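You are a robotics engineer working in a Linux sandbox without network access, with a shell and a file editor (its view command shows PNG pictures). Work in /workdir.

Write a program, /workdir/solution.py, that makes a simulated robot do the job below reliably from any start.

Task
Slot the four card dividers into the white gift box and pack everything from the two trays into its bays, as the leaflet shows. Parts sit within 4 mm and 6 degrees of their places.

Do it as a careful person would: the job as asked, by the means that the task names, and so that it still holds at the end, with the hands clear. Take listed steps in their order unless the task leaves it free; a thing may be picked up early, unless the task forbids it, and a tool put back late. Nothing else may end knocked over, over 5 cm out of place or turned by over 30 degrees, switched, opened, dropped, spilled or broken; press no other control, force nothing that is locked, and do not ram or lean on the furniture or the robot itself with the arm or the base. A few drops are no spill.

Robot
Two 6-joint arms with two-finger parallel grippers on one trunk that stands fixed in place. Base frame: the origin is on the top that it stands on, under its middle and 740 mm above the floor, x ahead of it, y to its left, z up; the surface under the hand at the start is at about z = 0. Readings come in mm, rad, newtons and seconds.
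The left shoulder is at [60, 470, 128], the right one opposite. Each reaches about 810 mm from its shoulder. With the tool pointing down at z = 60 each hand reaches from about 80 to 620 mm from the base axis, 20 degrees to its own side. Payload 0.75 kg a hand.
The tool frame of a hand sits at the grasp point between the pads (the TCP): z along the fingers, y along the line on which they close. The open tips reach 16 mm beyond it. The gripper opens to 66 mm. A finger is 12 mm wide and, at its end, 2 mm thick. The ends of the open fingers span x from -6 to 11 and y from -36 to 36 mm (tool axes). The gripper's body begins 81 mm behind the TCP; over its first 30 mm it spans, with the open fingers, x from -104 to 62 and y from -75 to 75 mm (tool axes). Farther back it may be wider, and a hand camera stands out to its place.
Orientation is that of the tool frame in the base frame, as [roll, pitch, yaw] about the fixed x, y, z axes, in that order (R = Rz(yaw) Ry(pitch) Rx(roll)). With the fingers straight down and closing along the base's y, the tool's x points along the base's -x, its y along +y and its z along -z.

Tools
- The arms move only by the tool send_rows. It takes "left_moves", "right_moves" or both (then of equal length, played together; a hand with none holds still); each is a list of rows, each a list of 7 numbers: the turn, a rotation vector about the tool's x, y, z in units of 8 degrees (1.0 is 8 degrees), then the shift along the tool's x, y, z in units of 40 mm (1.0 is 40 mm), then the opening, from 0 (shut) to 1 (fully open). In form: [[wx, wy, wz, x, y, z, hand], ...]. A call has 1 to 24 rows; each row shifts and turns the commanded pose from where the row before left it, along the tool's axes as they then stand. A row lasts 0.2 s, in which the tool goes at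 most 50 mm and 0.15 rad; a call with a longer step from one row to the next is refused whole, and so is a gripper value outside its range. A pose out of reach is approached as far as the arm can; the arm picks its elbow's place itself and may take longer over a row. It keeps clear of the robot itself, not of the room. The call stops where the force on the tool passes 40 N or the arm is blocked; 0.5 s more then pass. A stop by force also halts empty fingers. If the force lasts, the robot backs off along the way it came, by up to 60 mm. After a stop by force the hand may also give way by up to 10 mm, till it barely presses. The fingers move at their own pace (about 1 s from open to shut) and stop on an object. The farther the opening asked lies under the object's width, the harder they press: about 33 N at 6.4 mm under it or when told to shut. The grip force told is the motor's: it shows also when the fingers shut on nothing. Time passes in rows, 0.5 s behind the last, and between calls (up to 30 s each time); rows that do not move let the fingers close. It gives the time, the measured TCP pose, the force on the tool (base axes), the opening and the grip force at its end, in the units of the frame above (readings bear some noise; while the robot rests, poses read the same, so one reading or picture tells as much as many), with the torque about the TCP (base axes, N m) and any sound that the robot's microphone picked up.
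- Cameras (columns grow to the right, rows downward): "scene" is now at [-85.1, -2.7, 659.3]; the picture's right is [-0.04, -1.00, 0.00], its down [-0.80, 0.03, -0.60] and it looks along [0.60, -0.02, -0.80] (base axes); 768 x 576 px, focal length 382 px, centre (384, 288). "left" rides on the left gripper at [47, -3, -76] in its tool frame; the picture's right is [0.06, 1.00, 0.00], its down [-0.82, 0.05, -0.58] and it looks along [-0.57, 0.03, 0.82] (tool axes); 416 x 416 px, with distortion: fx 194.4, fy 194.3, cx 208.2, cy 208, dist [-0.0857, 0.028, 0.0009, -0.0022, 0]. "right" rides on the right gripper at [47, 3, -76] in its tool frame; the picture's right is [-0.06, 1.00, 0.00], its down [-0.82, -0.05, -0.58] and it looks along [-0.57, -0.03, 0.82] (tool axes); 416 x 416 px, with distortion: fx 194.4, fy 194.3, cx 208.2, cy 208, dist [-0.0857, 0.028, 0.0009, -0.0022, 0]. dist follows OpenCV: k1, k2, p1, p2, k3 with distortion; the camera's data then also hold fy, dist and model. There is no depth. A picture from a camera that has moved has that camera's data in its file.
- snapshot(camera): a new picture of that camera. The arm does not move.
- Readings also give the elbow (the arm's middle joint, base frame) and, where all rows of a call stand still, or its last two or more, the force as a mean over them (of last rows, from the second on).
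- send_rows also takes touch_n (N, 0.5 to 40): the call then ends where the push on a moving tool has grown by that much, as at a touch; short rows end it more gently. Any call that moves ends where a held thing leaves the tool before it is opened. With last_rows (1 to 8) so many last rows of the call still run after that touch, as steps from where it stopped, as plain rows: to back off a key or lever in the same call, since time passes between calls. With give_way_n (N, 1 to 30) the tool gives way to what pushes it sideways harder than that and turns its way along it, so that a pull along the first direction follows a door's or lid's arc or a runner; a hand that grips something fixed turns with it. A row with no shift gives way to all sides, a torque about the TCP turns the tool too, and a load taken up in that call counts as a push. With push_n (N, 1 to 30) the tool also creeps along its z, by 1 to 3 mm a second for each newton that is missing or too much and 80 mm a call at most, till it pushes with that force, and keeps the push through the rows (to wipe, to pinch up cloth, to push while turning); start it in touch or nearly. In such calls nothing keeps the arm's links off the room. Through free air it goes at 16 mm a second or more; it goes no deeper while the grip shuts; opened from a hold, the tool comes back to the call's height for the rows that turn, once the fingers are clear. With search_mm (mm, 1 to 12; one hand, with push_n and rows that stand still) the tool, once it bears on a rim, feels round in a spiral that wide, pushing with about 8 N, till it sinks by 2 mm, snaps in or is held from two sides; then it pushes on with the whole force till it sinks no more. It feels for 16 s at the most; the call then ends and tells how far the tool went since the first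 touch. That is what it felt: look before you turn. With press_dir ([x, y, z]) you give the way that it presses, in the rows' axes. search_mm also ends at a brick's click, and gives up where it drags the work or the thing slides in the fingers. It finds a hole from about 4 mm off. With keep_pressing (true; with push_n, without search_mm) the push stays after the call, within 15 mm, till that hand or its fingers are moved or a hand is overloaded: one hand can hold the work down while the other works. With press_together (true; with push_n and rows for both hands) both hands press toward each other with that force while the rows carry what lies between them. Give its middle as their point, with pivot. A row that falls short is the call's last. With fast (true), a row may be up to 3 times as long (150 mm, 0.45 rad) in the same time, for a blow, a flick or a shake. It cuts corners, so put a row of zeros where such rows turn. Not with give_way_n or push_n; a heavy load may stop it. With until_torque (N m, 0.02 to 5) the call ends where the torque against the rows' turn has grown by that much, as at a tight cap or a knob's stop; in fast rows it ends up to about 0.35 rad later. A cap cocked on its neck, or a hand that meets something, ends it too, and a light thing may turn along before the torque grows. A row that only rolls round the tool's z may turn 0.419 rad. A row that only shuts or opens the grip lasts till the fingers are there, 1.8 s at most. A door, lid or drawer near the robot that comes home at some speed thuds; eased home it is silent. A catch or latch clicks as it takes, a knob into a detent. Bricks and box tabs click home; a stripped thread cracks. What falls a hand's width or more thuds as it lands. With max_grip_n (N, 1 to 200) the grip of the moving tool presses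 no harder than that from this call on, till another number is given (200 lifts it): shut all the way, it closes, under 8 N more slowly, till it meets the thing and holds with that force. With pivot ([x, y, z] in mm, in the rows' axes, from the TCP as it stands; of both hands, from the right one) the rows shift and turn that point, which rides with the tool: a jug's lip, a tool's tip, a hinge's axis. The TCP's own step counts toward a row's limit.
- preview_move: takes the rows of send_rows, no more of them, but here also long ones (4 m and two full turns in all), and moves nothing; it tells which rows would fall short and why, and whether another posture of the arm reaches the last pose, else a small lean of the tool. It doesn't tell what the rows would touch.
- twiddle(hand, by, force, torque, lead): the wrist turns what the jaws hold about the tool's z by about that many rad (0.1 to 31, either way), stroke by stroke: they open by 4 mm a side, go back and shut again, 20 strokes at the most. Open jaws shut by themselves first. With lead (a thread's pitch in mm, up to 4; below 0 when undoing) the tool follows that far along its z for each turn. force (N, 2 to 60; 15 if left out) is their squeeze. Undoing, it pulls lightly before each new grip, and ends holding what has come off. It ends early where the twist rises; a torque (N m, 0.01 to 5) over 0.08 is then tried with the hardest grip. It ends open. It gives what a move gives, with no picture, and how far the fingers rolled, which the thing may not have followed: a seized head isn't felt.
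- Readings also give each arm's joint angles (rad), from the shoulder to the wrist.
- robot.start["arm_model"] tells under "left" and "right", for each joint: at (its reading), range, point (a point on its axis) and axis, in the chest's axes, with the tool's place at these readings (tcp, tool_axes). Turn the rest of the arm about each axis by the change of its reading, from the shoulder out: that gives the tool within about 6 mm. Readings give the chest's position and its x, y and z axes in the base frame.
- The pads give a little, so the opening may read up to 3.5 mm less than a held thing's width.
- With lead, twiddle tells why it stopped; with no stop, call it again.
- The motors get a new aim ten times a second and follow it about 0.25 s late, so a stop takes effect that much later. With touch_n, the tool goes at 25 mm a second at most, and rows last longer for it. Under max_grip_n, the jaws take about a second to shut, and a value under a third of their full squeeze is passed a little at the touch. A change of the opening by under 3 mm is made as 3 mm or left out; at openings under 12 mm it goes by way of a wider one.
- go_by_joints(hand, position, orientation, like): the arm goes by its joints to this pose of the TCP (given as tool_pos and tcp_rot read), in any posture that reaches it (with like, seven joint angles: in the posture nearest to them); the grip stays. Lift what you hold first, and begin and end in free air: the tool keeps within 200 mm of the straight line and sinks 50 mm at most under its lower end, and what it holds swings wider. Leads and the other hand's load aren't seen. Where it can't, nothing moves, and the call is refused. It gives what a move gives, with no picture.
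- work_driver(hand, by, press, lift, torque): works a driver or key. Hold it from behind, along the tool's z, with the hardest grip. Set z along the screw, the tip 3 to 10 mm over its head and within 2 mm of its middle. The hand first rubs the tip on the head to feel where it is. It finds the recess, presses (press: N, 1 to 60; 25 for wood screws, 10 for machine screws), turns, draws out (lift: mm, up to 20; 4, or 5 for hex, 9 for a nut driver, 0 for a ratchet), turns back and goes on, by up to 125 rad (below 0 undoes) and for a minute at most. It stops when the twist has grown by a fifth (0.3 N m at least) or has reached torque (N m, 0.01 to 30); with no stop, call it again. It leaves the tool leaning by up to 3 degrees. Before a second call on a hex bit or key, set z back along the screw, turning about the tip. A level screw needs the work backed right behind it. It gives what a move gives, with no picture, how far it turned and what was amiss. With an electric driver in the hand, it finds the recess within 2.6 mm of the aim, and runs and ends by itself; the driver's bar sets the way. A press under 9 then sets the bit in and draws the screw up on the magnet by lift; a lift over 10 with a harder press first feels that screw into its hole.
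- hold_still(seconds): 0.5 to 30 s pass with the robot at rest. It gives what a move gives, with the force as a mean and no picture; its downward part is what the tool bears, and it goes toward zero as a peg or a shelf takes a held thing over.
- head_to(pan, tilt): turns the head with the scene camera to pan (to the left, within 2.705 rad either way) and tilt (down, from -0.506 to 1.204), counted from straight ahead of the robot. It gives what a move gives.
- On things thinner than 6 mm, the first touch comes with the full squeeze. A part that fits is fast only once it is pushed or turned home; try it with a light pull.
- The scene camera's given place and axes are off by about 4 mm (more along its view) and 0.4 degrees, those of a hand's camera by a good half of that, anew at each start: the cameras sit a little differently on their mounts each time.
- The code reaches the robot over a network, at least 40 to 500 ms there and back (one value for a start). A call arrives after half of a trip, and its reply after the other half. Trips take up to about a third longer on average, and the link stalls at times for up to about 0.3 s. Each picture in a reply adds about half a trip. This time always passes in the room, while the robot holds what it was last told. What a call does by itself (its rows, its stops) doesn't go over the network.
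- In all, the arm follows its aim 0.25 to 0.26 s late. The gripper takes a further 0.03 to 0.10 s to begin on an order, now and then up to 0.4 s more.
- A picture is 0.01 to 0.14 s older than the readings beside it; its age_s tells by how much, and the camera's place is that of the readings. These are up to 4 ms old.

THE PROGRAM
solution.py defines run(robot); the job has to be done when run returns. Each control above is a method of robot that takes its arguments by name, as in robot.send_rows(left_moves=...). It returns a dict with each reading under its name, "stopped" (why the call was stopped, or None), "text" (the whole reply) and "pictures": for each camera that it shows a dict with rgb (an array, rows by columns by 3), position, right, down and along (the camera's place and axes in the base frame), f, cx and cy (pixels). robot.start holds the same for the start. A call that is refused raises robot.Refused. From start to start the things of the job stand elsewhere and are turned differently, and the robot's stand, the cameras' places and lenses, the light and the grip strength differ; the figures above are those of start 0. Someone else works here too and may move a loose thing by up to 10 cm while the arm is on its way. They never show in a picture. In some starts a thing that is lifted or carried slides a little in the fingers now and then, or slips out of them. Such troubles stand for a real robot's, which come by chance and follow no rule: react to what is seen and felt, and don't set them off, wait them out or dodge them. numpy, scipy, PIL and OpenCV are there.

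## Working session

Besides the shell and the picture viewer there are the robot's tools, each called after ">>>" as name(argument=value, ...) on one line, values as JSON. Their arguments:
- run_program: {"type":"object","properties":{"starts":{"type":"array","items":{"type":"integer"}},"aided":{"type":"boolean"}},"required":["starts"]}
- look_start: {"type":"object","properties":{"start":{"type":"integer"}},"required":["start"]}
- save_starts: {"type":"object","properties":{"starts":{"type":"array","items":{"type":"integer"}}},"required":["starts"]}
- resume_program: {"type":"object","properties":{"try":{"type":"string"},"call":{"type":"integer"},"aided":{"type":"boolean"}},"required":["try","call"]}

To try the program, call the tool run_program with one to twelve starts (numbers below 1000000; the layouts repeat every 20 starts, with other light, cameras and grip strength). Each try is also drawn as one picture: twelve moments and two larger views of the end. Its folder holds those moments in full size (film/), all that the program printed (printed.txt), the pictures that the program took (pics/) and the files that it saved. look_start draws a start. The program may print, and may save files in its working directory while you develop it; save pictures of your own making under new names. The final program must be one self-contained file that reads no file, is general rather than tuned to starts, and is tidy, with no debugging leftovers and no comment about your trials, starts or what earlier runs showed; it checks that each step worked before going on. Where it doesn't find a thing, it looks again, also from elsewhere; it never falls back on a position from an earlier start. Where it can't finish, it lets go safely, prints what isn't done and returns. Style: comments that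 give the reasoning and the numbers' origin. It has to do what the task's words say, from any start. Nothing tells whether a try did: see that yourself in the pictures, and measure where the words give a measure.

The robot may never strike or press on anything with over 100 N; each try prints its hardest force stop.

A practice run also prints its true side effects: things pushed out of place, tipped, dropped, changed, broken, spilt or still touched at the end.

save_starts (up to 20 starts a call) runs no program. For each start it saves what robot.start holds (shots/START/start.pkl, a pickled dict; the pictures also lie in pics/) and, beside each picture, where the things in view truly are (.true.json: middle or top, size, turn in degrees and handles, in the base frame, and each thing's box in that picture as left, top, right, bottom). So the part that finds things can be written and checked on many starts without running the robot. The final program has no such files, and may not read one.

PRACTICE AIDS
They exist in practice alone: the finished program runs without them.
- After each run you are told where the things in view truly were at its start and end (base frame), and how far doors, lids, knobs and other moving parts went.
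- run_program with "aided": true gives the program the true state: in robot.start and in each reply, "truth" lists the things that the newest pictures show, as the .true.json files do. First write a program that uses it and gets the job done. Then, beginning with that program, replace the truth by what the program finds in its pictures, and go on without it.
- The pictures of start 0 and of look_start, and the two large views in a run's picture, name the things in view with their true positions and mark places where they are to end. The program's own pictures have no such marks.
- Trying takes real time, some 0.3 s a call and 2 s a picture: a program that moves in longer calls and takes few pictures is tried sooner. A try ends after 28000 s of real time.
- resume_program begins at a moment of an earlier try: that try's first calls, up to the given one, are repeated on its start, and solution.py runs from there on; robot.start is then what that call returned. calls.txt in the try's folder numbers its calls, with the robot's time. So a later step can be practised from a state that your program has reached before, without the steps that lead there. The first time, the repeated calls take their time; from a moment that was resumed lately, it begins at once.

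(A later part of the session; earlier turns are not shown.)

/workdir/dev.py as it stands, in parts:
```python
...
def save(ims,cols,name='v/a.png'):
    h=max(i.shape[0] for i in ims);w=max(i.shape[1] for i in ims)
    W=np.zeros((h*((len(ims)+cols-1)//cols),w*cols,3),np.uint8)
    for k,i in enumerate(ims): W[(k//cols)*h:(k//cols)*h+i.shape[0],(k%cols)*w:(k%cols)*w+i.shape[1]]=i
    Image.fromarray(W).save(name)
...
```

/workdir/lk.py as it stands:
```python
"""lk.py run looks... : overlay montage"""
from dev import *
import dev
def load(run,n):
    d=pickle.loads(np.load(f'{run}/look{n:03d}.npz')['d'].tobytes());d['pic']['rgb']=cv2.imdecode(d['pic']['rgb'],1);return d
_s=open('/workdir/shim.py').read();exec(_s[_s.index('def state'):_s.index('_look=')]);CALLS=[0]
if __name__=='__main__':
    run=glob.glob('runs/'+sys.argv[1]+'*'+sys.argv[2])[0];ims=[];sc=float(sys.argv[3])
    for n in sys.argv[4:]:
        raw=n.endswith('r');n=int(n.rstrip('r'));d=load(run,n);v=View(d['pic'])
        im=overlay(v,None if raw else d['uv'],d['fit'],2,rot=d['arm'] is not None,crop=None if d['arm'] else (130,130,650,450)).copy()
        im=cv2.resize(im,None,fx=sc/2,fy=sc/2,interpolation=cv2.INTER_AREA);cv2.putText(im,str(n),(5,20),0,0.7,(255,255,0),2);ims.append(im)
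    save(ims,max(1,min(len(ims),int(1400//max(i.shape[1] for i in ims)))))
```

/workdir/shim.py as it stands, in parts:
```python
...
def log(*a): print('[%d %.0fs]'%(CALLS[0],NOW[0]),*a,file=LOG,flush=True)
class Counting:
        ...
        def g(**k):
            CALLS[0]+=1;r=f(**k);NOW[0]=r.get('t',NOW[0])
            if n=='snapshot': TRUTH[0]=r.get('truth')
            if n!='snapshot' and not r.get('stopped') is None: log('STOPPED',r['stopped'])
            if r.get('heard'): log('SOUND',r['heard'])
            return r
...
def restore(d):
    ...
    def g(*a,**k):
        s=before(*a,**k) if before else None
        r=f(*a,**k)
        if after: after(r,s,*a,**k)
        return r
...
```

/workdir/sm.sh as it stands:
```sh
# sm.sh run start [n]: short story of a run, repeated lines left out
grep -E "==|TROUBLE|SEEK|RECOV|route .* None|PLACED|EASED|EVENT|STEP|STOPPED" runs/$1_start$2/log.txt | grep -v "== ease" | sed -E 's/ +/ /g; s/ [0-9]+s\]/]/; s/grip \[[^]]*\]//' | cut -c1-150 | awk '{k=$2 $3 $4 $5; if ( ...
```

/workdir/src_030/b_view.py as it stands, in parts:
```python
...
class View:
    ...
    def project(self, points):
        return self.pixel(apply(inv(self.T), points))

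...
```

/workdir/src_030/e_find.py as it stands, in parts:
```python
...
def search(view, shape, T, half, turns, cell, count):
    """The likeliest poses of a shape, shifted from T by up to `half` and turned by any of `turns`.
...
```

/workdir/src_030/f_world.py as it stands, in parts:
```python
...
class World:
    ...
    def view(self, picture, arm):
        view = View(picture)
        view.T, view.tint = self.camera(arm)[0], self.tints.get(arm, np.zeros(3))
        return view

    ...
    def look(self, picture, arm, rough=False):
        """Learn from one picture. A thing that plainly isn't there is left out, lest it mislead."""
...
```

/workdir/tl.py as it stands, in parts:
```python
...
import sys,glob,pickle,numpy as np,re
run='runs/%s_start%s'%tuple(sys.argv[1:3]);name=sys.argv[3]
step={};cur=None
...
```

```bash
cd /workdir; cat > t78.py <<'E'
import glob,re,collections
takes=collections.Counter();n=0
for f in sorted(glob.glob('runs/0[123]*_start*/log.txt')):
    if '026_' in f: continue
    cur=None;k=0
    for l in open(f):
        if '== take' in l: cur=re.search(r'== take ([a-z ]+?) (left|right)',l);cur=cur and cur[1]
        if ' gripped' in l: takes[cur]+=1;k+=1;g=re.match(r'\[(\d+) (\d+)s',l)
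        if 'STOPPED' in l and 'left the tool' in l:
            m=re.match(r'\[(\d+) (\d+)s.*row (\d+)',l);print(f[5:-8],cur,'take#',k,'calls after',int(m[1])-int(g[1]),'s',int(m[2])-int(g[2]),'row',m[3])
print(sum(takes.values()))
E
python3 t78.py; sh sm.sh 030 31 60 | grep -A8 -m1 "take charger"; sh sm.sh 030 37 60 | tail -12; grep RECOV runs/030_start37/log.txt
```

```text
016_start1 None take# 12 calls after 2 s 4 row 5
016_start1 None take# 19 calls after 1 s 3 row 7
016_start6 None take# 8 calls after 2 s 4 row 4
016_start9 None take# 23 calls after 2 s 4 row 5
016_start9 None take# 24 calls after 1 s 3 row 7
018_start1 battery take# 20 calls after 1 s 3 row 7
021_start6 cotton buds take# 14 calls after 2 s 4 row 6
025_start12 charger take# 9 calls after 1 s 3 row 7
025_start12 towel take# 20 calls after 3 s 8 row 6
027_start28 dental kit take# 13 calls after 74 s 162 row 7
030_start25 cotton buds take# 14 calls after 2 s 5 row 6
030_start31 charger take# 8 calls after 3 s 7 row 10
030_start33 battery take# 24 calls after 2 s 4 row 5
030_start36 tube take# 6 calls after 3 s 6 row 6
1140
[451] == take charger left [321.5 256.8 16.2]  [ 0.2 0.2 -0.2] w 33
[465] STOPPED stopped in row 10 (left hand): the held thing left the tool; the commanded pose is now the measured one
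[465] TROUBLE the left arm was stopped: stopped in row 10 (left hand): the held thing left the tool; the commanded pose is now the measured one
[472] SEEK charger 0.95 [ -5.4 32.1 -119.8 -6.2 -6.7 -86.2]
[472] SEEK charger 0.95 [ -5.4 32.1 -119.8 -6.2 -6.7 -86.2]
[478] RECOVERED charger 2 s [253. 69.4 12. ] yaw -87 tilt 0 
[478] == take charger left [253. 69.4 12. ]  [ -0. 0. -87.2] w 33
[519] PLACED charger 0.90/42 [ 0. -0.2 0. 0. -0. -0.3]
[561] PLACED charger 0.81/68 [-0.6 -0.6 -0.1 -0. -0. 0.1]
[151] PLACED short divider 0.76/324 [ 0.1 -0.1 0. -0.1 0.1 -0.2]
[206] PLACED short divider 0.81/336 [ 0.1 -0.1 -0.1 0.1 -0.1 0.1]
[266] PLACED short divider 0.84/338 [-0.2 0.6 0.1 0.1 -0. 0.1]
[267] == take long divider left [471.7 277.3 21.9]  [ 0.3 8.5 89.2] w 3
[282] TROUBLE the long divider is not in the hand
[289] SEEK long divider 0.97 False
[289] SEEK long divider 0.97 [ 224.4 114.2 -106.3 -0.2 0.5 13.6]
[301] RECOVERED long divider 134 s [538. 19.5 1.5] yaw 174 tilt 90 TRUE [-18.7 -13. 54. ] yaw -52 tilt 95 est [254.8 59.8 1. ]
[301] route 0.0 s None
[301] TROUBLE no hand can take the long divider to its place
[306] route 0.0 s None
[306] TROUBLE no hand can take the long divider to its place
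[301 558s] RECOVERED long divider 134 s [538.   19.5   1.5] yaw 174 tilt 90 TRUE [-18.7 -13.   54. ] yaw -52 tilt 95 est [254.8  59.8   1. ]
```

```bash
cd /workdir && cat drops.py; grep -n "look" runs/030_start37/log.txt | awk '$1 ~ /\[(28[0-9]|29[0-9]|30[01])$/ {print $1,$4,$5}' | head -20; grep -n "look" runs/030_start36/log.txt | awk '$1 ~ /\[(39[0-9])$/ {print $1,$4,$5}'; grep -n "look" runs/030_start35/log.txt | awk '$1 ~ /\[(41[0-9]|420|456)$/ {print $1,$4,$5}'
```

```text
# dev only: let things go in the air, to practise the recovery
PLANS=[[(16,-1),(8,None),(18,-1)],[(14,.3),(17,0),(13,.15)],[(8,0),(19,.15),(6,.3)],[(0,-1),(4,.15),(12,.4)],[(3,-1),(9,.15),(11,.3)],[(16,.2),(15,.5),(7,.1)]]
_full=list(PACKING);_run2=run;_ps2=pack_step;_take=take;DROP=[None];PLAN={}
def take(rig,arm,thing,grip):
    _take(rig,arm,thing,grip);f,DROP[0]=DROP[0],None
    if f is None: return
    if f>=0: rig.travel(arm,rig.above(arm,shifted(arm.pose,f*(rig.world.box.middle-arm.pose[:3,3])*(1,1,0)),CLEAR))
    rig.fingers(arm,grip.width+4);rig.fingers(arm,0);raise Trouble('EVENT dropped %s %s'%(thing.kind,f))
def pack_step(rig,step,packed):
    DROP[0]=PLAN[step]
    try: _ps2(rig,step,packed);log('STEP OK')
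    except Trouble as e:
        log('STEP FAILED',e);finish(rig)
        for t in rig.world.things:
            if t.lost: rig.world.put(t,None,pose(2000,0),spread(1,1))
look_over=lambda *a:None
def run(robot):
    p=PLANS[int(np.argmin(np.abs(np.array([[319.9, 154.3, 328.3, -131.4], [309.9, 172.5, 332.1, -122.8], [332.2, 123.8, 332.0, -122.2], [333.9, 119.9, 314.3, -163.1], [326.4, 138.5, 340.6, -97.6], [325.9, 139.1, 341.2, -93.7], [329.2, 131.8, 324.1, -143.0], [324.1, 144.3, 337.8, -105.1], [312.8, 166.9, 276.7, -87.2], [328.9, 132.2, 323.0, -145.0], [362.2, 209.7, 336.6, -109.6], [312.7, 167.6, 329.0, -132.1], [312.4, 169.0, 342.0, -93.2], [326.1, 139.5, 335.2, -112.7], [327.5, 135.6, 342.4, -90.9], [325.8, 140.1, 336.2, -111.3], [354.8, 221.7, 328.3, -131.0], [317.2, 158.0, 323.5, -143.7], [337.1, 109.4, 312.1, -167.3], [313.4, 165.7, 335.0, -115.2]])-[*robot.start['left_tool_pos'][:2],*robot.start['right_tool_pos'][:2]]).sum(1)))%len(PLANS)]
    PLAN.update({_full[n]:f for n,f in p});PACKING[:]=list(PLAN);log('PLAN',p);_run2(robot)
207:[289 96 scene
210:[291 97 right
211:[293 98 right
212:[295 99 right
215:[297 100 left
216:[299 101 left
217:[301 102 left
292:[392 135 scene
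295:[394 136 right
296:[396 137 right
297:[398 138 right
311:[411 143 right
312:[413 144 right
313:[415 145 right
318:[417 146 right
320:[420 147 right
343:[456 157 left
344:[456 158 right
```

```bash
cd /workdir && cat > zm.py <<'E'
"""zm.py cols size run:look[:x,y,z[:half]] ... : crops around a base point"""
from lk import *
ims=[];S=int(sys.argv[2])
for a in sys.argv[3:]:
    a=a.split(':');run=glob.glob('runs/%s_start%s'%tuple(a[0].split('s')))[0];d=load(run,int(a[1]));w=restore(d['after']);arm=next((x for x in w.arms if x.side==d['arm']),None);v=w.view(d['pic'],arm);im=v.rgb
    if len(a)>2:
        c=v.project(np.array(eval(a[2]),float)).astype(int);h=int(a[3]) if len(a)>3 else 70;c=np.clip(c,h,np.array(im.shape[1::-1])-h);im=im[c[1]-h:c[1]+h,c[0]-h:c[0]+h]
    im=cv2.resize(im[::-1,::-1] if arm else im,(S,S*im.shape[0]//im.shape[1]),interpolation=cv2.INTER_CUBIC);cv2.putText(im,':'.join(a[:2]),(5,16),0,0.5,(255,255,0),1);ims.append(im)
save(ims,int(sys.argv[1]))
E
export OMP_NUM_THREADS=1 OPENBLAS_NUM_THREADS=1; rm -f v/a.png; python3 zm.py 4 340 030s37:96:270,-60,50:100 030s37:97 030s37:98 030s36:136:405,-234,10 030s36:137:405,-234,10 030s35:146:395,-270,10:100 030s35:158:340,0,10:90 030s36:135:405,-234,10:60
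```

```text
(no output)
```

View /workdir/v/a.png

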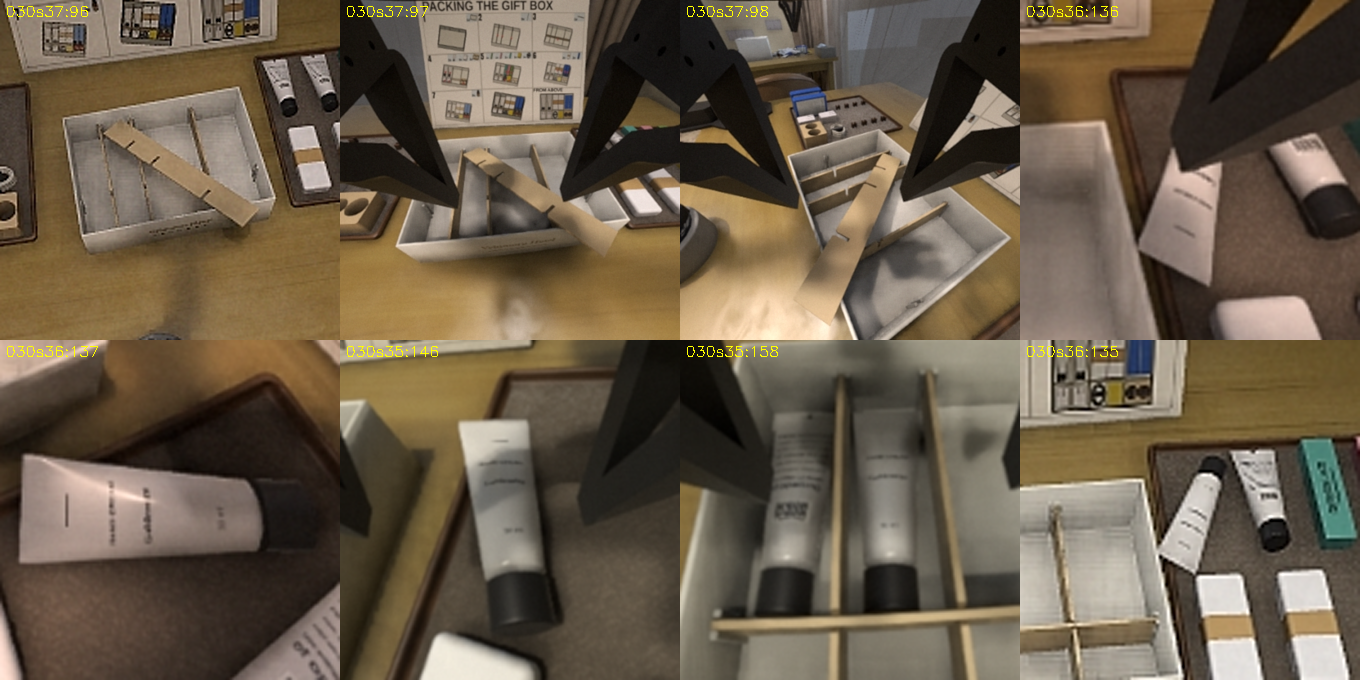

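```bash
cd /workdir && wc -l src/*.py && cat src/a_geom.py src/b_view.py src/c_things.py
```

```text
   251 src/a_geom.py
   178 src/b_view.py
   106 src/c_things.py
   209 src/d_arm.py
   125 src/e_find.py
   314 src/f_world.py
   151 src/g_rig.py
   206 src/h_survey.py
   265 src/i_plan.py
   287 src/j_skills.py
   150 src/k_job.py
  2242 total
import collections
import functools
import itertools

import cv2
import numpy as np
from scipy.linalg import block_diag
from scipy.spatial import ConvexHull
from scipy.spatial.transform import Rotation

DEG = np.pi / 180


class Trouble(Exception):
    """A step did not work out; the text says which."""


# ----------------------------------------------------------------------------
# Poses: 4 x 4 matrices, lengths in mm
# ----------------------------------------------------------------------------
def pose(x=0.0, y=0.0, z=0.0, yaw=0.0, pitch=0.0, roll=0.0):
    """A pose from a place and from turns in degrees (roll first, yaw last)."""
    T = np.eye(4)
    T[:3, :3] = Rotation.from_euler('xyz', [roll, pitch, yaw], degrees=True).as_matrix()
    T[:3, 3] = x, y, z
    return T


def inv(T):
    out = np.eye(4)
    out[:3, :3] = T[:3, :3].T
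    out[:3, 3] = -T[:3, :3].T @ T[:3, 3]
    return out


def apply(T, points):
    return np.asarray(points, float) @ T[:3, :3].T + T[:3, 3]


def twist(step):
    """The pose of a small step: a shift in mm and a rotation vector."""
    T = np.eye(4)
    T[:3, :3] = cv2.Rodrigues(np.array(step[3:], float))[0]
    T[:3, 3] = step[:3]
    return T


def step_of(T):
    return np.r_[T[:3, 3], Rotation.from_matrix(T[:3, :3]).as_rotvec()]


def adjoint(T):
    """Turns a small step of the frame T into the same motion of the frame it is given in."""
    out = np.zeros((6, 6))
    out[:3, :3] = out[3:, 3:] = T[:3, :3]
    out[:3, 3:] = np.cross(T[:3, 3], T[:3, :3].T).T
    return out


def shifted(T, shift):
    out = T.copy()
    out[:3, 3] += shift
    return out


def raised(T, height):
    return shifted(T, (0, 0, height))


def between(A, B, share):
    return A @ twist(share * step_of(inv(A) @ B))


def apart(A, B):
    """The distance in mm and the angle in degrees between two poses."""
    step = step_of(inv(A) @ B)
    return np.linalg.norm(step[:3]), np.linalg.norm(step[3:]) / DEG


def yaw_of(T):
    return np.arctan2(T[1, 0], T[0, 0]) / DEG


def tilt_of(T):
    return np.arccos(np.clip(T[2, 2], -1, 1)) / DEG


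def unit(v):
    return v / np.maximum(np.linalg.norm(v, axis=-1, keepdims=True), 1e-9)


def spread(shift, turn):
    """The covariance of a step, from standard deviations in mm and in degrees."""
    return np.diag(np.r_[np.broadcast_to(shift, 3), np.broadcast_to(turn, 3) * DEG] ** 2)


def seen_from(T, frame, doubt):
    """The covariance of a step of T, from that of a frame that moves with it."""
    change = adjoint(inv(T) @ frame)
    return change @ doubt @ change.T


def about(point, turn):
    """The motion that turns about a point."""
    return pose(*point) @ turn @ inv(pose(*point))


# ----------------------------------------------------------------------------
# Shapes: every thing is a few convex solids with a rough colour
# ----------------------------------------------------------------------------
class Solid:
    """The convex hull of some points, with samples along its edges."""

    def __init__(self, points, colour=(30, 30, 30), spacing=2.0):
        self.points = np.array(points, float)
        self.colour, self.spacing = np.array(colour, float), spacing
        hull = ConvexHull(self.points)
        self.planes = np.unique(np.round(hull.equations, 5) + 0.0, axis=0)
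        self.low, self.high = self.points.min(0), self.points.max(0)
        self.middle = (self.low + self.high) / 2
        self.radius = np.linalg.norm(self.points - self.middle, axis=1).max()
        rows = []
        for face, (corners, beside) in enumerate(zip(hull.simplices, hull.neighbors)):
            for k, other in enumerate(beside):
                n1, n2 = hull.equations[face, :3], hull.equations[other, :3]
                if other < face or n1 @ n2 > 0.9999:
                    continue
                a, b = np.delete(corners, k)
                length = np.linalg.norm(self.points[a] - self.points[b])
                count = max(1, int(round(length / spacing)))
                rows += [[a, b, (i + 0.5) / count, length / count, *n1, *n2] for i in range(count)]
        self.samples = np.array(rows)

    def edges(self):
        """Rows of place, direction, length, and the normals of the two faces."""
        a, b = (self.points[self.samples[:, k].astype(int)] for k in (0, 1))
        return np.c_[a + (b - a) * self.samples[:, 2:3], unit(b - a), self.samples[:, 3:]]

    def enter(self, origin, rays):
        """How far along each ray it is hit (inf: missed), and the normal there."""
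        outside = self.planes[:, :3] @ origin + self.planes[:, 3]
        slope = rays @ self.planes[:, :3].T
        slope[np.abs(slope) < 1e-9] = 1e-9
        far = -outside / slope
        way_in = np.where(slope < 0, far, -np.inf)
        face = way_in.argmax(1)
        near = way_in[np.arange(len(rays)), face]
        hit = (near > 0) & (near <= np.where(slope > 0, far, np.inf).min(1))
        return np.where(hit, near, np.inf), self.planes[face, :3]


def block(xs, ys, zs, colour=(30, 30, 30), round_off=0.0, spacing=2.0):
    """A cuboid; its edges may be rounded off with a radius."""
    if not round_off:
        return Solid(list(itertools.product(xs, ys, zs)), colour, spacing)
    ball = np.maximum(np.eye(3), np.tan(22.5 * DEG))
    limits = np.sort([xs, ys, zs], axis=1)
    points = []
    for corner in itertools.product((0, 1), repeat=3):
        sign = 2 * np.array(corner) - 1
        points += [limits[range(3), corner] + sign * round_off * (b - 1) for b in ball]
    return Solid(points, colour, spacing)


def ring(rx, ry, count=20):
    turn = (np.arange(count) + 0.5) * 2 * np.pi / count
    return np.c_[rx * np.cos(turn), ry * np.sin(turn)]


def turned(profile, colour, y=0.0):
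    """A round solid about z, from (radius, height) pairs."""
    return Solid([(u, y + v, z) for r, z in profile for u, v in ring(r, r)], colour)


class Shape:
    """A round shape doesn't show a turn about its z. A glossy face mirrors what lies behind it, and so
    vanishes, when it is seen at a grazing angle: one whose sine is under `gloss`."""

    def __init__(self, solids, is_round=False, gloss=0.0):
        self.solids, self.is_round, self.gloss = solids, is_round, gloss
        self.edges = np.vstack([s.edges() for s in solids])
        self.corners = np.vstack([s.points for s in solids])
        self.frame = np.vstack([self.corners, self.edges[:, :3]])
        self.low, self.high = self.corners.min(0), self.corners.max(0)
        self.middle = (self.low + self.high) / 2
        self.radius = np.linalg.norm(self.corners - self.middle, axis=1).max()

    def distance(self, points, limit):
        """How far the nearest of the points lies outside (below 0: inside), up to a limit."""
        points = points[((points > self.low - limit) & (points < self.high + limit)).all(1)]
        for solid in self.solids if len(points) else ():
            near = points[((points > solid.low - limit) & (points < solid.high + limit)).all(1)]
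            if len(near):
                limit = min(limit, (near @ solid.planes[:, :3].T + solid.planes[:, 3]).max(1).min())
        return limit


def joined(bodies):
    """One shape from several (shape, pose) bodies."""
    return Shape([Solid(apply(T, solid.points), solid.colour, solid.spacing) for shape, T in bodies
                  for solid in shape.solids])


def lowest(shape, T):
    return apply(T, shape.corners)[:, 2].min()


def gap(some, others, limit=10.0):
    """The least distance between two lists of (shape, pose) bodies, up to a limit."""
    for (a, A), (b, B) in itertools.product(some, others):
        T = inv(B) @ A
        middle = apply(T, a.middle)
        if np.linalg.norm(middle - np.clip(middle, b.low, b.high)) < a.radius + max(limit, 0):
            reach = max(limit, 0.1)
            limit = min(limit, b.distance(apply(T, a.frame), reach), a.distance(apply(inv(T), b.frame), reach))
    return limit


def near_sphere(origin, rays, middle, radius):
    to = middle - origin
    along = rays @ to
    return (to @ to - along ** 2 < radius ** 2) & (along > -radius)


TABLE = (175, 143, 80)
DARK = 20.0  # added to colours before their log, so that grain in black parts makes no edges


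def cast(bodies, origin, rays):
    """Trace unit rays through (shape, pose) bodies and onto the table.

    Gives the depth, the number of the body hit (-1: none), the log of the colour there, and how much
    the face looks up. The light comes from above, so that makes it brighter.
    """
    depth = np.where(rays[:, 2] < -1e-3, -origin[2] / np.minimum(rays[:, 2], -1e-3), np.inf)
    owner, up = np.full(len(rays), -1), np.ones(len(rays))
    colour = np.tile(TABLE, (len(rays), 1)).astype(float)
    for number, (shape, T) in enumerate(bodies):
        close = np.flatnonzero(near_sphere(origin, rays, apply(T, shape.middle), shape.radius))
        if not len(close):
            continue
        start, local = apply(inv(T), origin), rays[close] @ T[:3, :3]
        for solid in shape.solids:
            near = near_sphere(start, local, solid.middle, solid.radius)
            if near.any():
                far, normal = solid.enter(start, local[near])
                first = (far < depth[close[near]]) & ((normal * local[near]).sum(1) < -shape.gloss)
                some = close[near][first]
                depth[some], owner[some] = far[first], number
                colour[some], up[some] = solid.colour, np.maximum(normal[first] @ T[2, :3], 0)
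    return depth, owner, np.log(colour * (0.55 + 0.45 * up)[:, None] + DARK), up


# ----------------------------------------------------------------------------
# Pictures, and the edges of shapes in them
# ----------------------------------------------------------------------------
class View:
    """One picture. T is the camera's pose (x right, y down, z along)."""

    def __init__(self, picture):
        self.rgb = np.asarray(picture['rgb'])
        self.smooth = cv2.GaussianBlur(self.rgb.astype(np.float32), (0, 0), 0.5) + np.float32(DARK)
        self.f = np.array([picture['f'], picture.get('fy', picture['f'])], float)
        # The centre is given from the picture's corner; arrays count from the first pixel's middle.
        self.centre = np.array([picture['cx'], picture['cy']], float) - 0.5
        self.dist = np.asarray(picture.get('dist', np.zeros(5)), float)
        axes = np.array([picture['right'], picture['down'], picture['along']], float).T
        self.T = np.eye(4)
        self.T[:3, :3] = Rotation.from_matrix(axes).as_matrix()
        self.T[:3, 3] = picture['position']
        # Only the hands' cameras distort, and the gripper's body may cover their last rows.
        self.size = np.array(self.rgb.shape[1::-1]) * (1, 0.87 if self.dist.any() else 1)

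    def pixel(self, points):
        """Project points that are given in the camera's own axes."""
        depth = np.maximum(points[..., 2], 1.0)
        x, y = points[..., 0] / depth, points[..., 1] / depth
        if self.dist.any():
            # Far outside the lens's field its polynomial means nothing, so it is capped there.
            r2 = np.minimum(x * x + y * y, 3.0)
            k1, k2, p1, p2, k3 = self.dist
            gain = 1 + r2 * (k1 + r2 * (k2 + r2 * k3))
            x, y = (x * gain + 2 * p1 * x * y + p2 * (r2 + 2 * x * x),
                    y * gain + 2 * p2 * x * y + p1 * (r2 + 2 * y * y))
        return np.stack([x, y], -1) * self.f + self.centre

    def project(self, points):
        return self.pixel(apply(inv(self.T), points))

    def sees(self, uv, margin=3):
        return ((uv >= margin) & (uv <= self.size - 1 - margin)).all(-1)


def sample(image, uv):
    """An image's values between its pixels. OpenCV takes the places in rows of limited length."""
    flat = uv.reshape(-1, 2).astype(np.float32)
    padded = np.r_[flat, np.zeros((-len(flat) % 1024 or 1024, 2), np.float32)].reshape(-1, 1024, 2)
    values = cv2.remap(image, padded, None, cv2.INTER_LINEAR, borderMode=cv2.BORDER_REPLICATE)
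    return values.reshape(-1, *image.shape[2:])[:len(flat)].reshape(*uv.shape[:-1], *image.shape[2:])


def telling_change(changes):
    """The mix of colour channels that best shows each of some changes of log colour.

    A shadow easily reverses a small change of brightness, so there the change of hue counts.
    Deep shade reverses a large one too, so a strong change of hue counts alone.
    """
    bright = changes.mean(1, keepdims=True)
    hue = changes - bright
    size = np.linalg.norm(hue, axis=1, keepdims=True)
    share = (size < 0.53) * bright ** 4 / (bright ** 4 + np.clip(size, 1e-4, 0.15) ** 4)
    return unit(hue + share * bright) / np.sqrt(3)


class Outline:
    """Points on the visible edges of the wanted bodies, as a view should show them.

    For each point: its body, its place on that body, its pixel, the edge's normal in the
    picture, and the colours and bodies expected before and behind the edge along that normal.
    """

    def __init__(self, view, bodies, wanted, spacing=3.0):
        origin, rows = view.T[:3, 3], []
        for number in wanted:
            shape, T = bodies[number]
            e = shape.edges
            sight = unit(e[:, :3] - apply(inv(T), origin))
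            front1, front2 = ((sight * e[:, k:k + 3]).sum(1) < -shape.gloss for k in (7, 10))
            crease = (e[:, 7:10] * e[:, 10:13]).sum(1) < 0.6
            index = np.flatnonzero((front1 != front2) | (crease & front1))
            to_camera = inv(view.T) @ T
            P, tangent = apply(to_camera, e[index, :3]), e[index, 3:6] @ to_camera[:3, :3].T
            uv = view.pixel(P)
            run = (view.pixel(P + 0.1 * tangent) - uv) * 10
            length = np.linalg.norm(run, axis=1) * e[index, 6] * ((P[:, 2] > 15) & view.sees(uv))
            keep = np.diff(np.floor(np.r_[0, np.cumsum(length)] / spacing)) > 0
            rows.append(np.c_[np.full(len(P), number), index, e[index, :3], P, tangent, uv, unit(run)][keep])
        rows = np.vstack(rows)
        body, P, uv = rows[:, 0].astype(int), rows[:, 5:8], rows[:, 11:13]
        normal = np.c_[-rows[:, 14], rows[:, 13]]
        across = unit(np.cross(P, rows[:, 8:11]))
        across *= np.sign(((view.pixel(P + 0.1 * across) - uv) * normal).sum(1))[:, None]
        # One ray meets the edge, and one passes 0.6 px to either side of it.
        rays = np.vstack([unit(unit(P) + side * 0.6 / view.f[0] * across) for side in (0, -1, 1)])
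        rays = rays @ view.T[:3, :3].T
        depth, owner, colour, up = (np.array(np.split(values, 3)) for values in cast(bodies, origin, rays))
        distance = np.linalg.norm(P, axis=1)
        # What lies close behind the edge of a light top face is in the thing's shade: darker by a third, as measured.
        shady = (np.abs(depth[1:] - distance - 32) < 28) & (up[:0:-1] > 0.6) & (colour[:0:-1].mean(2) > np.log(110))
        colour[1:][shady] -= 0.35
        change = telling_change(colour[2] - colour[1])
        contrast = (change * (colour[2] - colour[1])).sum(1)
        keep = (depth[0] > distance - 0.8) & (contrast > 0.08) & (owner[1:] == body).any(0)
        # Where a thing stands on something, its edge is lost in the shade of the corner.
        foot = (rows[:, 4] < 1.5) & (depth[1:].max(0) < distance + 5)
        keep &= ~foot
        self.body, self.index, self.local = body[keep], rows[keep, 1].astype(int), rows[keep, 2:5]
        self.uv, self.normal = uv[keep], normal[keep]
        self.colours, self.owners = colour[1:, keep], owner[1:, keep]
        self.change, self.contrast = change[keep], contrast[keep]

    def keep(self, which):
        for name in ('body', 'index', 'local', 'uv', 'normal', 'change', 'contrast'):
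            setattr(self, name, getattr(self, name)[which])
        self.colours, self.owners = self.colours[:, which], self.owners[:, which]

    def points(self, bodies):
        poses = np.array([T for _, T in bodies])[self.body]
        return np.einsum('nij,nj->ni', poses[:, :3, :3], self.local) + poses[:, :3, 3]

    def motion(self, view, bodies):
        """Project anew; tell how far each point moves along its normal for a step of its body
        and for one of the camera."""
        P = apply(inv(view.T), self.points(bodies))
        self.uv = view.pixel(P)
        pull = np.stack([((view.pixel(P + 0.05 * axis) - self.uv) * self.normal).sum(1) / 0.05
                         for axis in np.eye(3)], 1)
        turns = np.array([T[:3, :3] for _, T in bodies])[self.body]
        on_body = np.einsum('nji,nj->ni', turns, pull @ view.T[:3, :3].T)
        by_turn = np.cross(self.local, on_body)
        by_turn[np.array([shape.is_round for shape, _ in bodies])[self.body], 2] = 0
        return np.c_[on_body, by_turn], -np.c_[pull, np.cross(P, pull)]

    def seen(self, view):
        """The log of the colours that the picture has on both sides of each point."""
        return np.log(sample(view.smooth, np.stack([self.uv + k * self.normal for k in (-1.5, 1.5)]))) - view.tint

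    def find_edges(self, view, reach):
        """Up to four edges within reach px of each point: their offsets and worth (0 to 1)."""
        reach = np.broadcast_to(reach, len(self.uv))[:, None]
        far = np.ceil(reach.max(initial=1.0)) + 1
        offsets = np.arange(-far, far + 0.1, 0.5)
        along = np.c_[self.normal[:, 1], -self.normal[:, 0]]
        line = self.uv[:, None] + self.normal[:, None] * offsets[:, None]
        profile = sum(sample(view.smooth, line + along[:, None] * k) for k in (-1.2, 0, 1.2)) / 3
        # Blur acts on the plain values, so they place an edge; their log weighs it, in shade too.
        plain, log = (np.einsum('nkc,nc->nk', values, self.change) for values in (profile, np.log(profile)))
        slope = plain[:, 2:] - plain[:, :-2]
        before, here, after = slope[:, :-2], slope[:, 1:-1], slope[:, 2:]
        bend = np.minimum(before - 2 * here + after, -1e-9)
        place = offsets[2:-2] + 0.25 * np.clip((before - after) / bend, -1, 1)
        # A sharp edge spreads over about 3 px, and shade may take half of its contrast.
        strong = np.clip(self.contrast / 7, 0.025, 0.09)[:, None]
        worth = np.clip((log[:, 3:-1] - log[:, 1:-3] - 0.008) / strong, 0, 1)
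        worth *= (here >= before) & (here > after) & (np.abs(place) <= reach) & view.sees(line[:, 2:-2], 1)
        best = np.argsort(-worth * (1 - 0.05 * np.abs(place) / reach), axis=1)[:, :4]
        return np.take_along_axis(place, best, 1), np.take_along_axis(worth, best, 1)


def settle(design, places, worth, information, offset, widths):
    """Robust least squares: the step that puts the points on edges found near them.

    Each point is shared among its edges by how well they agree; the width of that agreement
    shrinks from pass to pass. `information` and `offset` are the prior: the weight of, and the
    way back to, what was believed before. Also gives the new information and each point's fit.
    """
    step = np.zeros(design.shape[1])
    for width in widths:
        width = np.broadcast_to(width, len(places))
        miss = places - (design @ step)[:, None]
        share = worth * np.exp(-0.5 * (miss / width[:, None]) ** 2)
        share /= share.sum(1, keepdims=True) + 0.25
        # Errors along one edge go together: seven points count as one of 0.4 px.
        weight = share.sum(1) / (7 * np.maximum(0.4, 0.5 * width) ** 2)
        aim = (share * places).sum(1) / (share.sum(1) + 1e-9)
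        normal = design.T @ (design * weight[:, None]) + information
        step = np.linalg.solve(normal, design.T @ (weight * aim) + information @ offset)
    miss = places - (design @ step)[:, None]
    return step, normal, (worth * np.exp(-0.5 * (miss / 0.9) ** 2)).max(1, initial=0)


# ----------------------------------------------------------------------------
# The kit. Sizes are measured from close pictures. Each frame has its origin in the middle of
# the thing's underside, with the axes it has in the packed box: x to the back, y to the left.
# ----------------------------------------------------------------------------
WHITE, BOARD, CARD, BLACK = (235, 230, 220), (255, 246, 230), (215, 185, 140), (45, 43, 40)
BOX_X, BOX_Y, RIM, WALL = 95.0, 129.5, 62.0, 2.5
FLOOR = 4.0                                   # of the box and of the trays
SLOTS_Y, SLOT_X = (81.3, 34.3, -56.8), -27.5  # the middles between the pairs of guide ribs
CARD_TOP = FLOOR + 36
HOLES = (-16.1, 16.1)                         # of the insert
LEAFLET = 500.0                               # its stand begins behind the trays, this far from the robot


def box_shape():
    x, y = BOX_X - WALL, BOX_Y - WALL
    solids = [block((-x, x), (-y, y), (0, FLOOR), (205, 198, 185), spacing=20)]
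    for s in (-1, 1):
        solids += [block((s * x, s * BOX_X), (-BOX_Y, BOX_Y), (0, RIM), BOARD),
                   block((-BOX_X, BOX_X), (s * y, s * BOX_Y), (0, RIM), BOARD)]
        for k in (-1, 1):
            solids += [block((s * x, s * (x - 3)), (slot + 2.4 * k, slot + 4.8 * k), (FLOOR, CARD_TOP), WHITE)
                       for slot in SLOTS_Y]
            solids.append(block((SLOT_X + 2.4 * k, SLOT_X + 4.8 * k), (s * y, s * (y - 3)), (FLOOR, CARD_TOP), WHITE))
    return Shape(solids)


def tray_shape():
    solids = [block((-139, 139), (-139, 139), (0, FLOOR), (98, 88, 78), spacing=20)]
    for s in (-1, 1):
        solids += [block((s * 133.2, s * 140), (-137, 137), (0, 11), (92, 64, 45), 2, 4),
                   block((-137, 137), (s * 133.2, s * 140), (0, 11), (92, 64, 45), 2, 4)]
    return Shape(solids)


def short_divider_shape():
    """It has a notch from above, with a flared mouth, where the long divider crosses."""
    solids = [block((-91.3, 91.3), (-1.5, 1.5), (0, 18), CARD)]
    for s in (-1, 1):
        side = [(s * 91.3, 1), (s * 91.3, 36), (SLOT_X + s * 2.2, 1), (SLOT_X + s * 2.2, 33), (SLOT_X + s * 3.9, 36)]
        solids.append(Solid([(x, y, z) for x, z in side for y in (-1.5, 1.5)], CARD))
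    return Shape(solids)


def long_divider_shape():
    """It has three slits from below."""
    ends = [126] + [slot + s * 2.2 for slot in SLOTS_Y for s in (1, -1)] + [-126]
    return Shape([block((-1.5, 1.5), (-126, 126), (18, 36), CARD)]
                 + [block((-1.5, 1.5), ends[i:i + 2], (0, 35), CARD) for i in (0, 2, 4, 6)])


def tube_shape():
    """As it lies: on its shoulder and its crimp, the axis sloping by 4.7 degrees."""
    lying = pose(z=10.3, pitch=4.7)
    profiles = [(-56.3, 11), (-55.6, 11.7), (-38, 11.7), (-36.8, 10.5)], [(-36.8, 10.5), (-34.5, 12)]
    cap, shoulder = ([(x, u, v) for x, r in profile for u, v in ring(r, r)] for profile in profiles)
    crimp = list(itertools.product([55.6], (-19.5, 19.5), (-0.4, 0.4)))
    return Shape([Solid(apply(lying, cap), BLACK), Solid(apply(lying, shoulder + crimp), WHITE)])


def cable_shape():
    """An oval coil of twelve pieces with a black strap across it. As a spiral, it is thicker on one side."""
    def section(turn):
        way = np.array([np.cos(turn), np.sin(turn)])
        outer, inner = (27.5, 18.5) * way + (0, 1), (20, 12) * way + (0.5, -1)
        return [(*spot, z) for side, top in ((outer, outer - way), (inner, inner + way))
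                for spot, z in ((top, 1), (side, 3), (side, 14.5), (top, 16.5))]
    coil = [Solid(section(k * np.pi / 6) + section((k + 1) * np.pi / 6), (225, 218, 198)) for k in range(12)]
    return Shape(coil + [block((-4.9, 4.9), (-19.3, 19.3), (0.7, 17.3), BLACK, 2)])


def brick(length, width, height, colour, round_off=0.0):
    return block((-length / 2, length / 2), (-width / 2, width / 2), (0, height), colour, round_off)


def towel_shape():
    towel = brick(108, 40.6, 18, (255, 250, 240), 4)
    band = [(x, y * 1.01, z * 1.01) for x in (-12, 12) for _, y, z in towel.points]
    return Shape([towel, Solid(band, (210, 168, 110))])


SHAPES = {
    'box': box_shape(),
    'tray': tray_shape(),
    'short divider': short_divider_shape(),
    'long divider': long_divider_shape(),
    'tube': tube_shape(),
    'charger': Shape([brick(48, 32.3, 24, WHITE, 2.1)]),
    # The insert's two holes are drawn as dark discs.
    'insert': Shape([brick(54, 66, 30, (215, 188, 140))]
                    + [turned([(15.5, 29), (15.5, 30.1)], (95, 75, 50), y) for y in HOLES]),
    'dental kit': Shape([brick(112, 27, 16.5, (88, 150, 130))]),
    'comb': Shape([brick(112, 27, 16.5, (215, 135, 150))]),
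    'cotton buds': Shape([brick(112, 27, 16.5, (130, 165, 75))]),
    'cable': cable_shape(),
    'tea': Shape([brick(54, 38, 30, (220, 195, 50))]),
    'towel': towel_shape(),
    'battery': Shape([block((-42, 42), (-14.05, -13), (6, 56), (175, 178, 175), spacing=100),  # its label
                      brick(100.5, 28, 64, (72, 110, 195), 4.6)], gloss=0.12),
    'bottle': Shape([turned([(13, 0), (14.1, 1), (14.1, 55), (9.5, 66)], (170, 95, 48)),
                     turned([(10, 66), (10, 83.7), (9.7, 84)], BLACK),
                     turned([(14.2, 11.5), (14.2, 43.5)], (255, 230, 175))], is_round=True),
}
FURNITURE = ('box', 'tray')
LARGE = 160.0  # only their shapes have a greater radius
```

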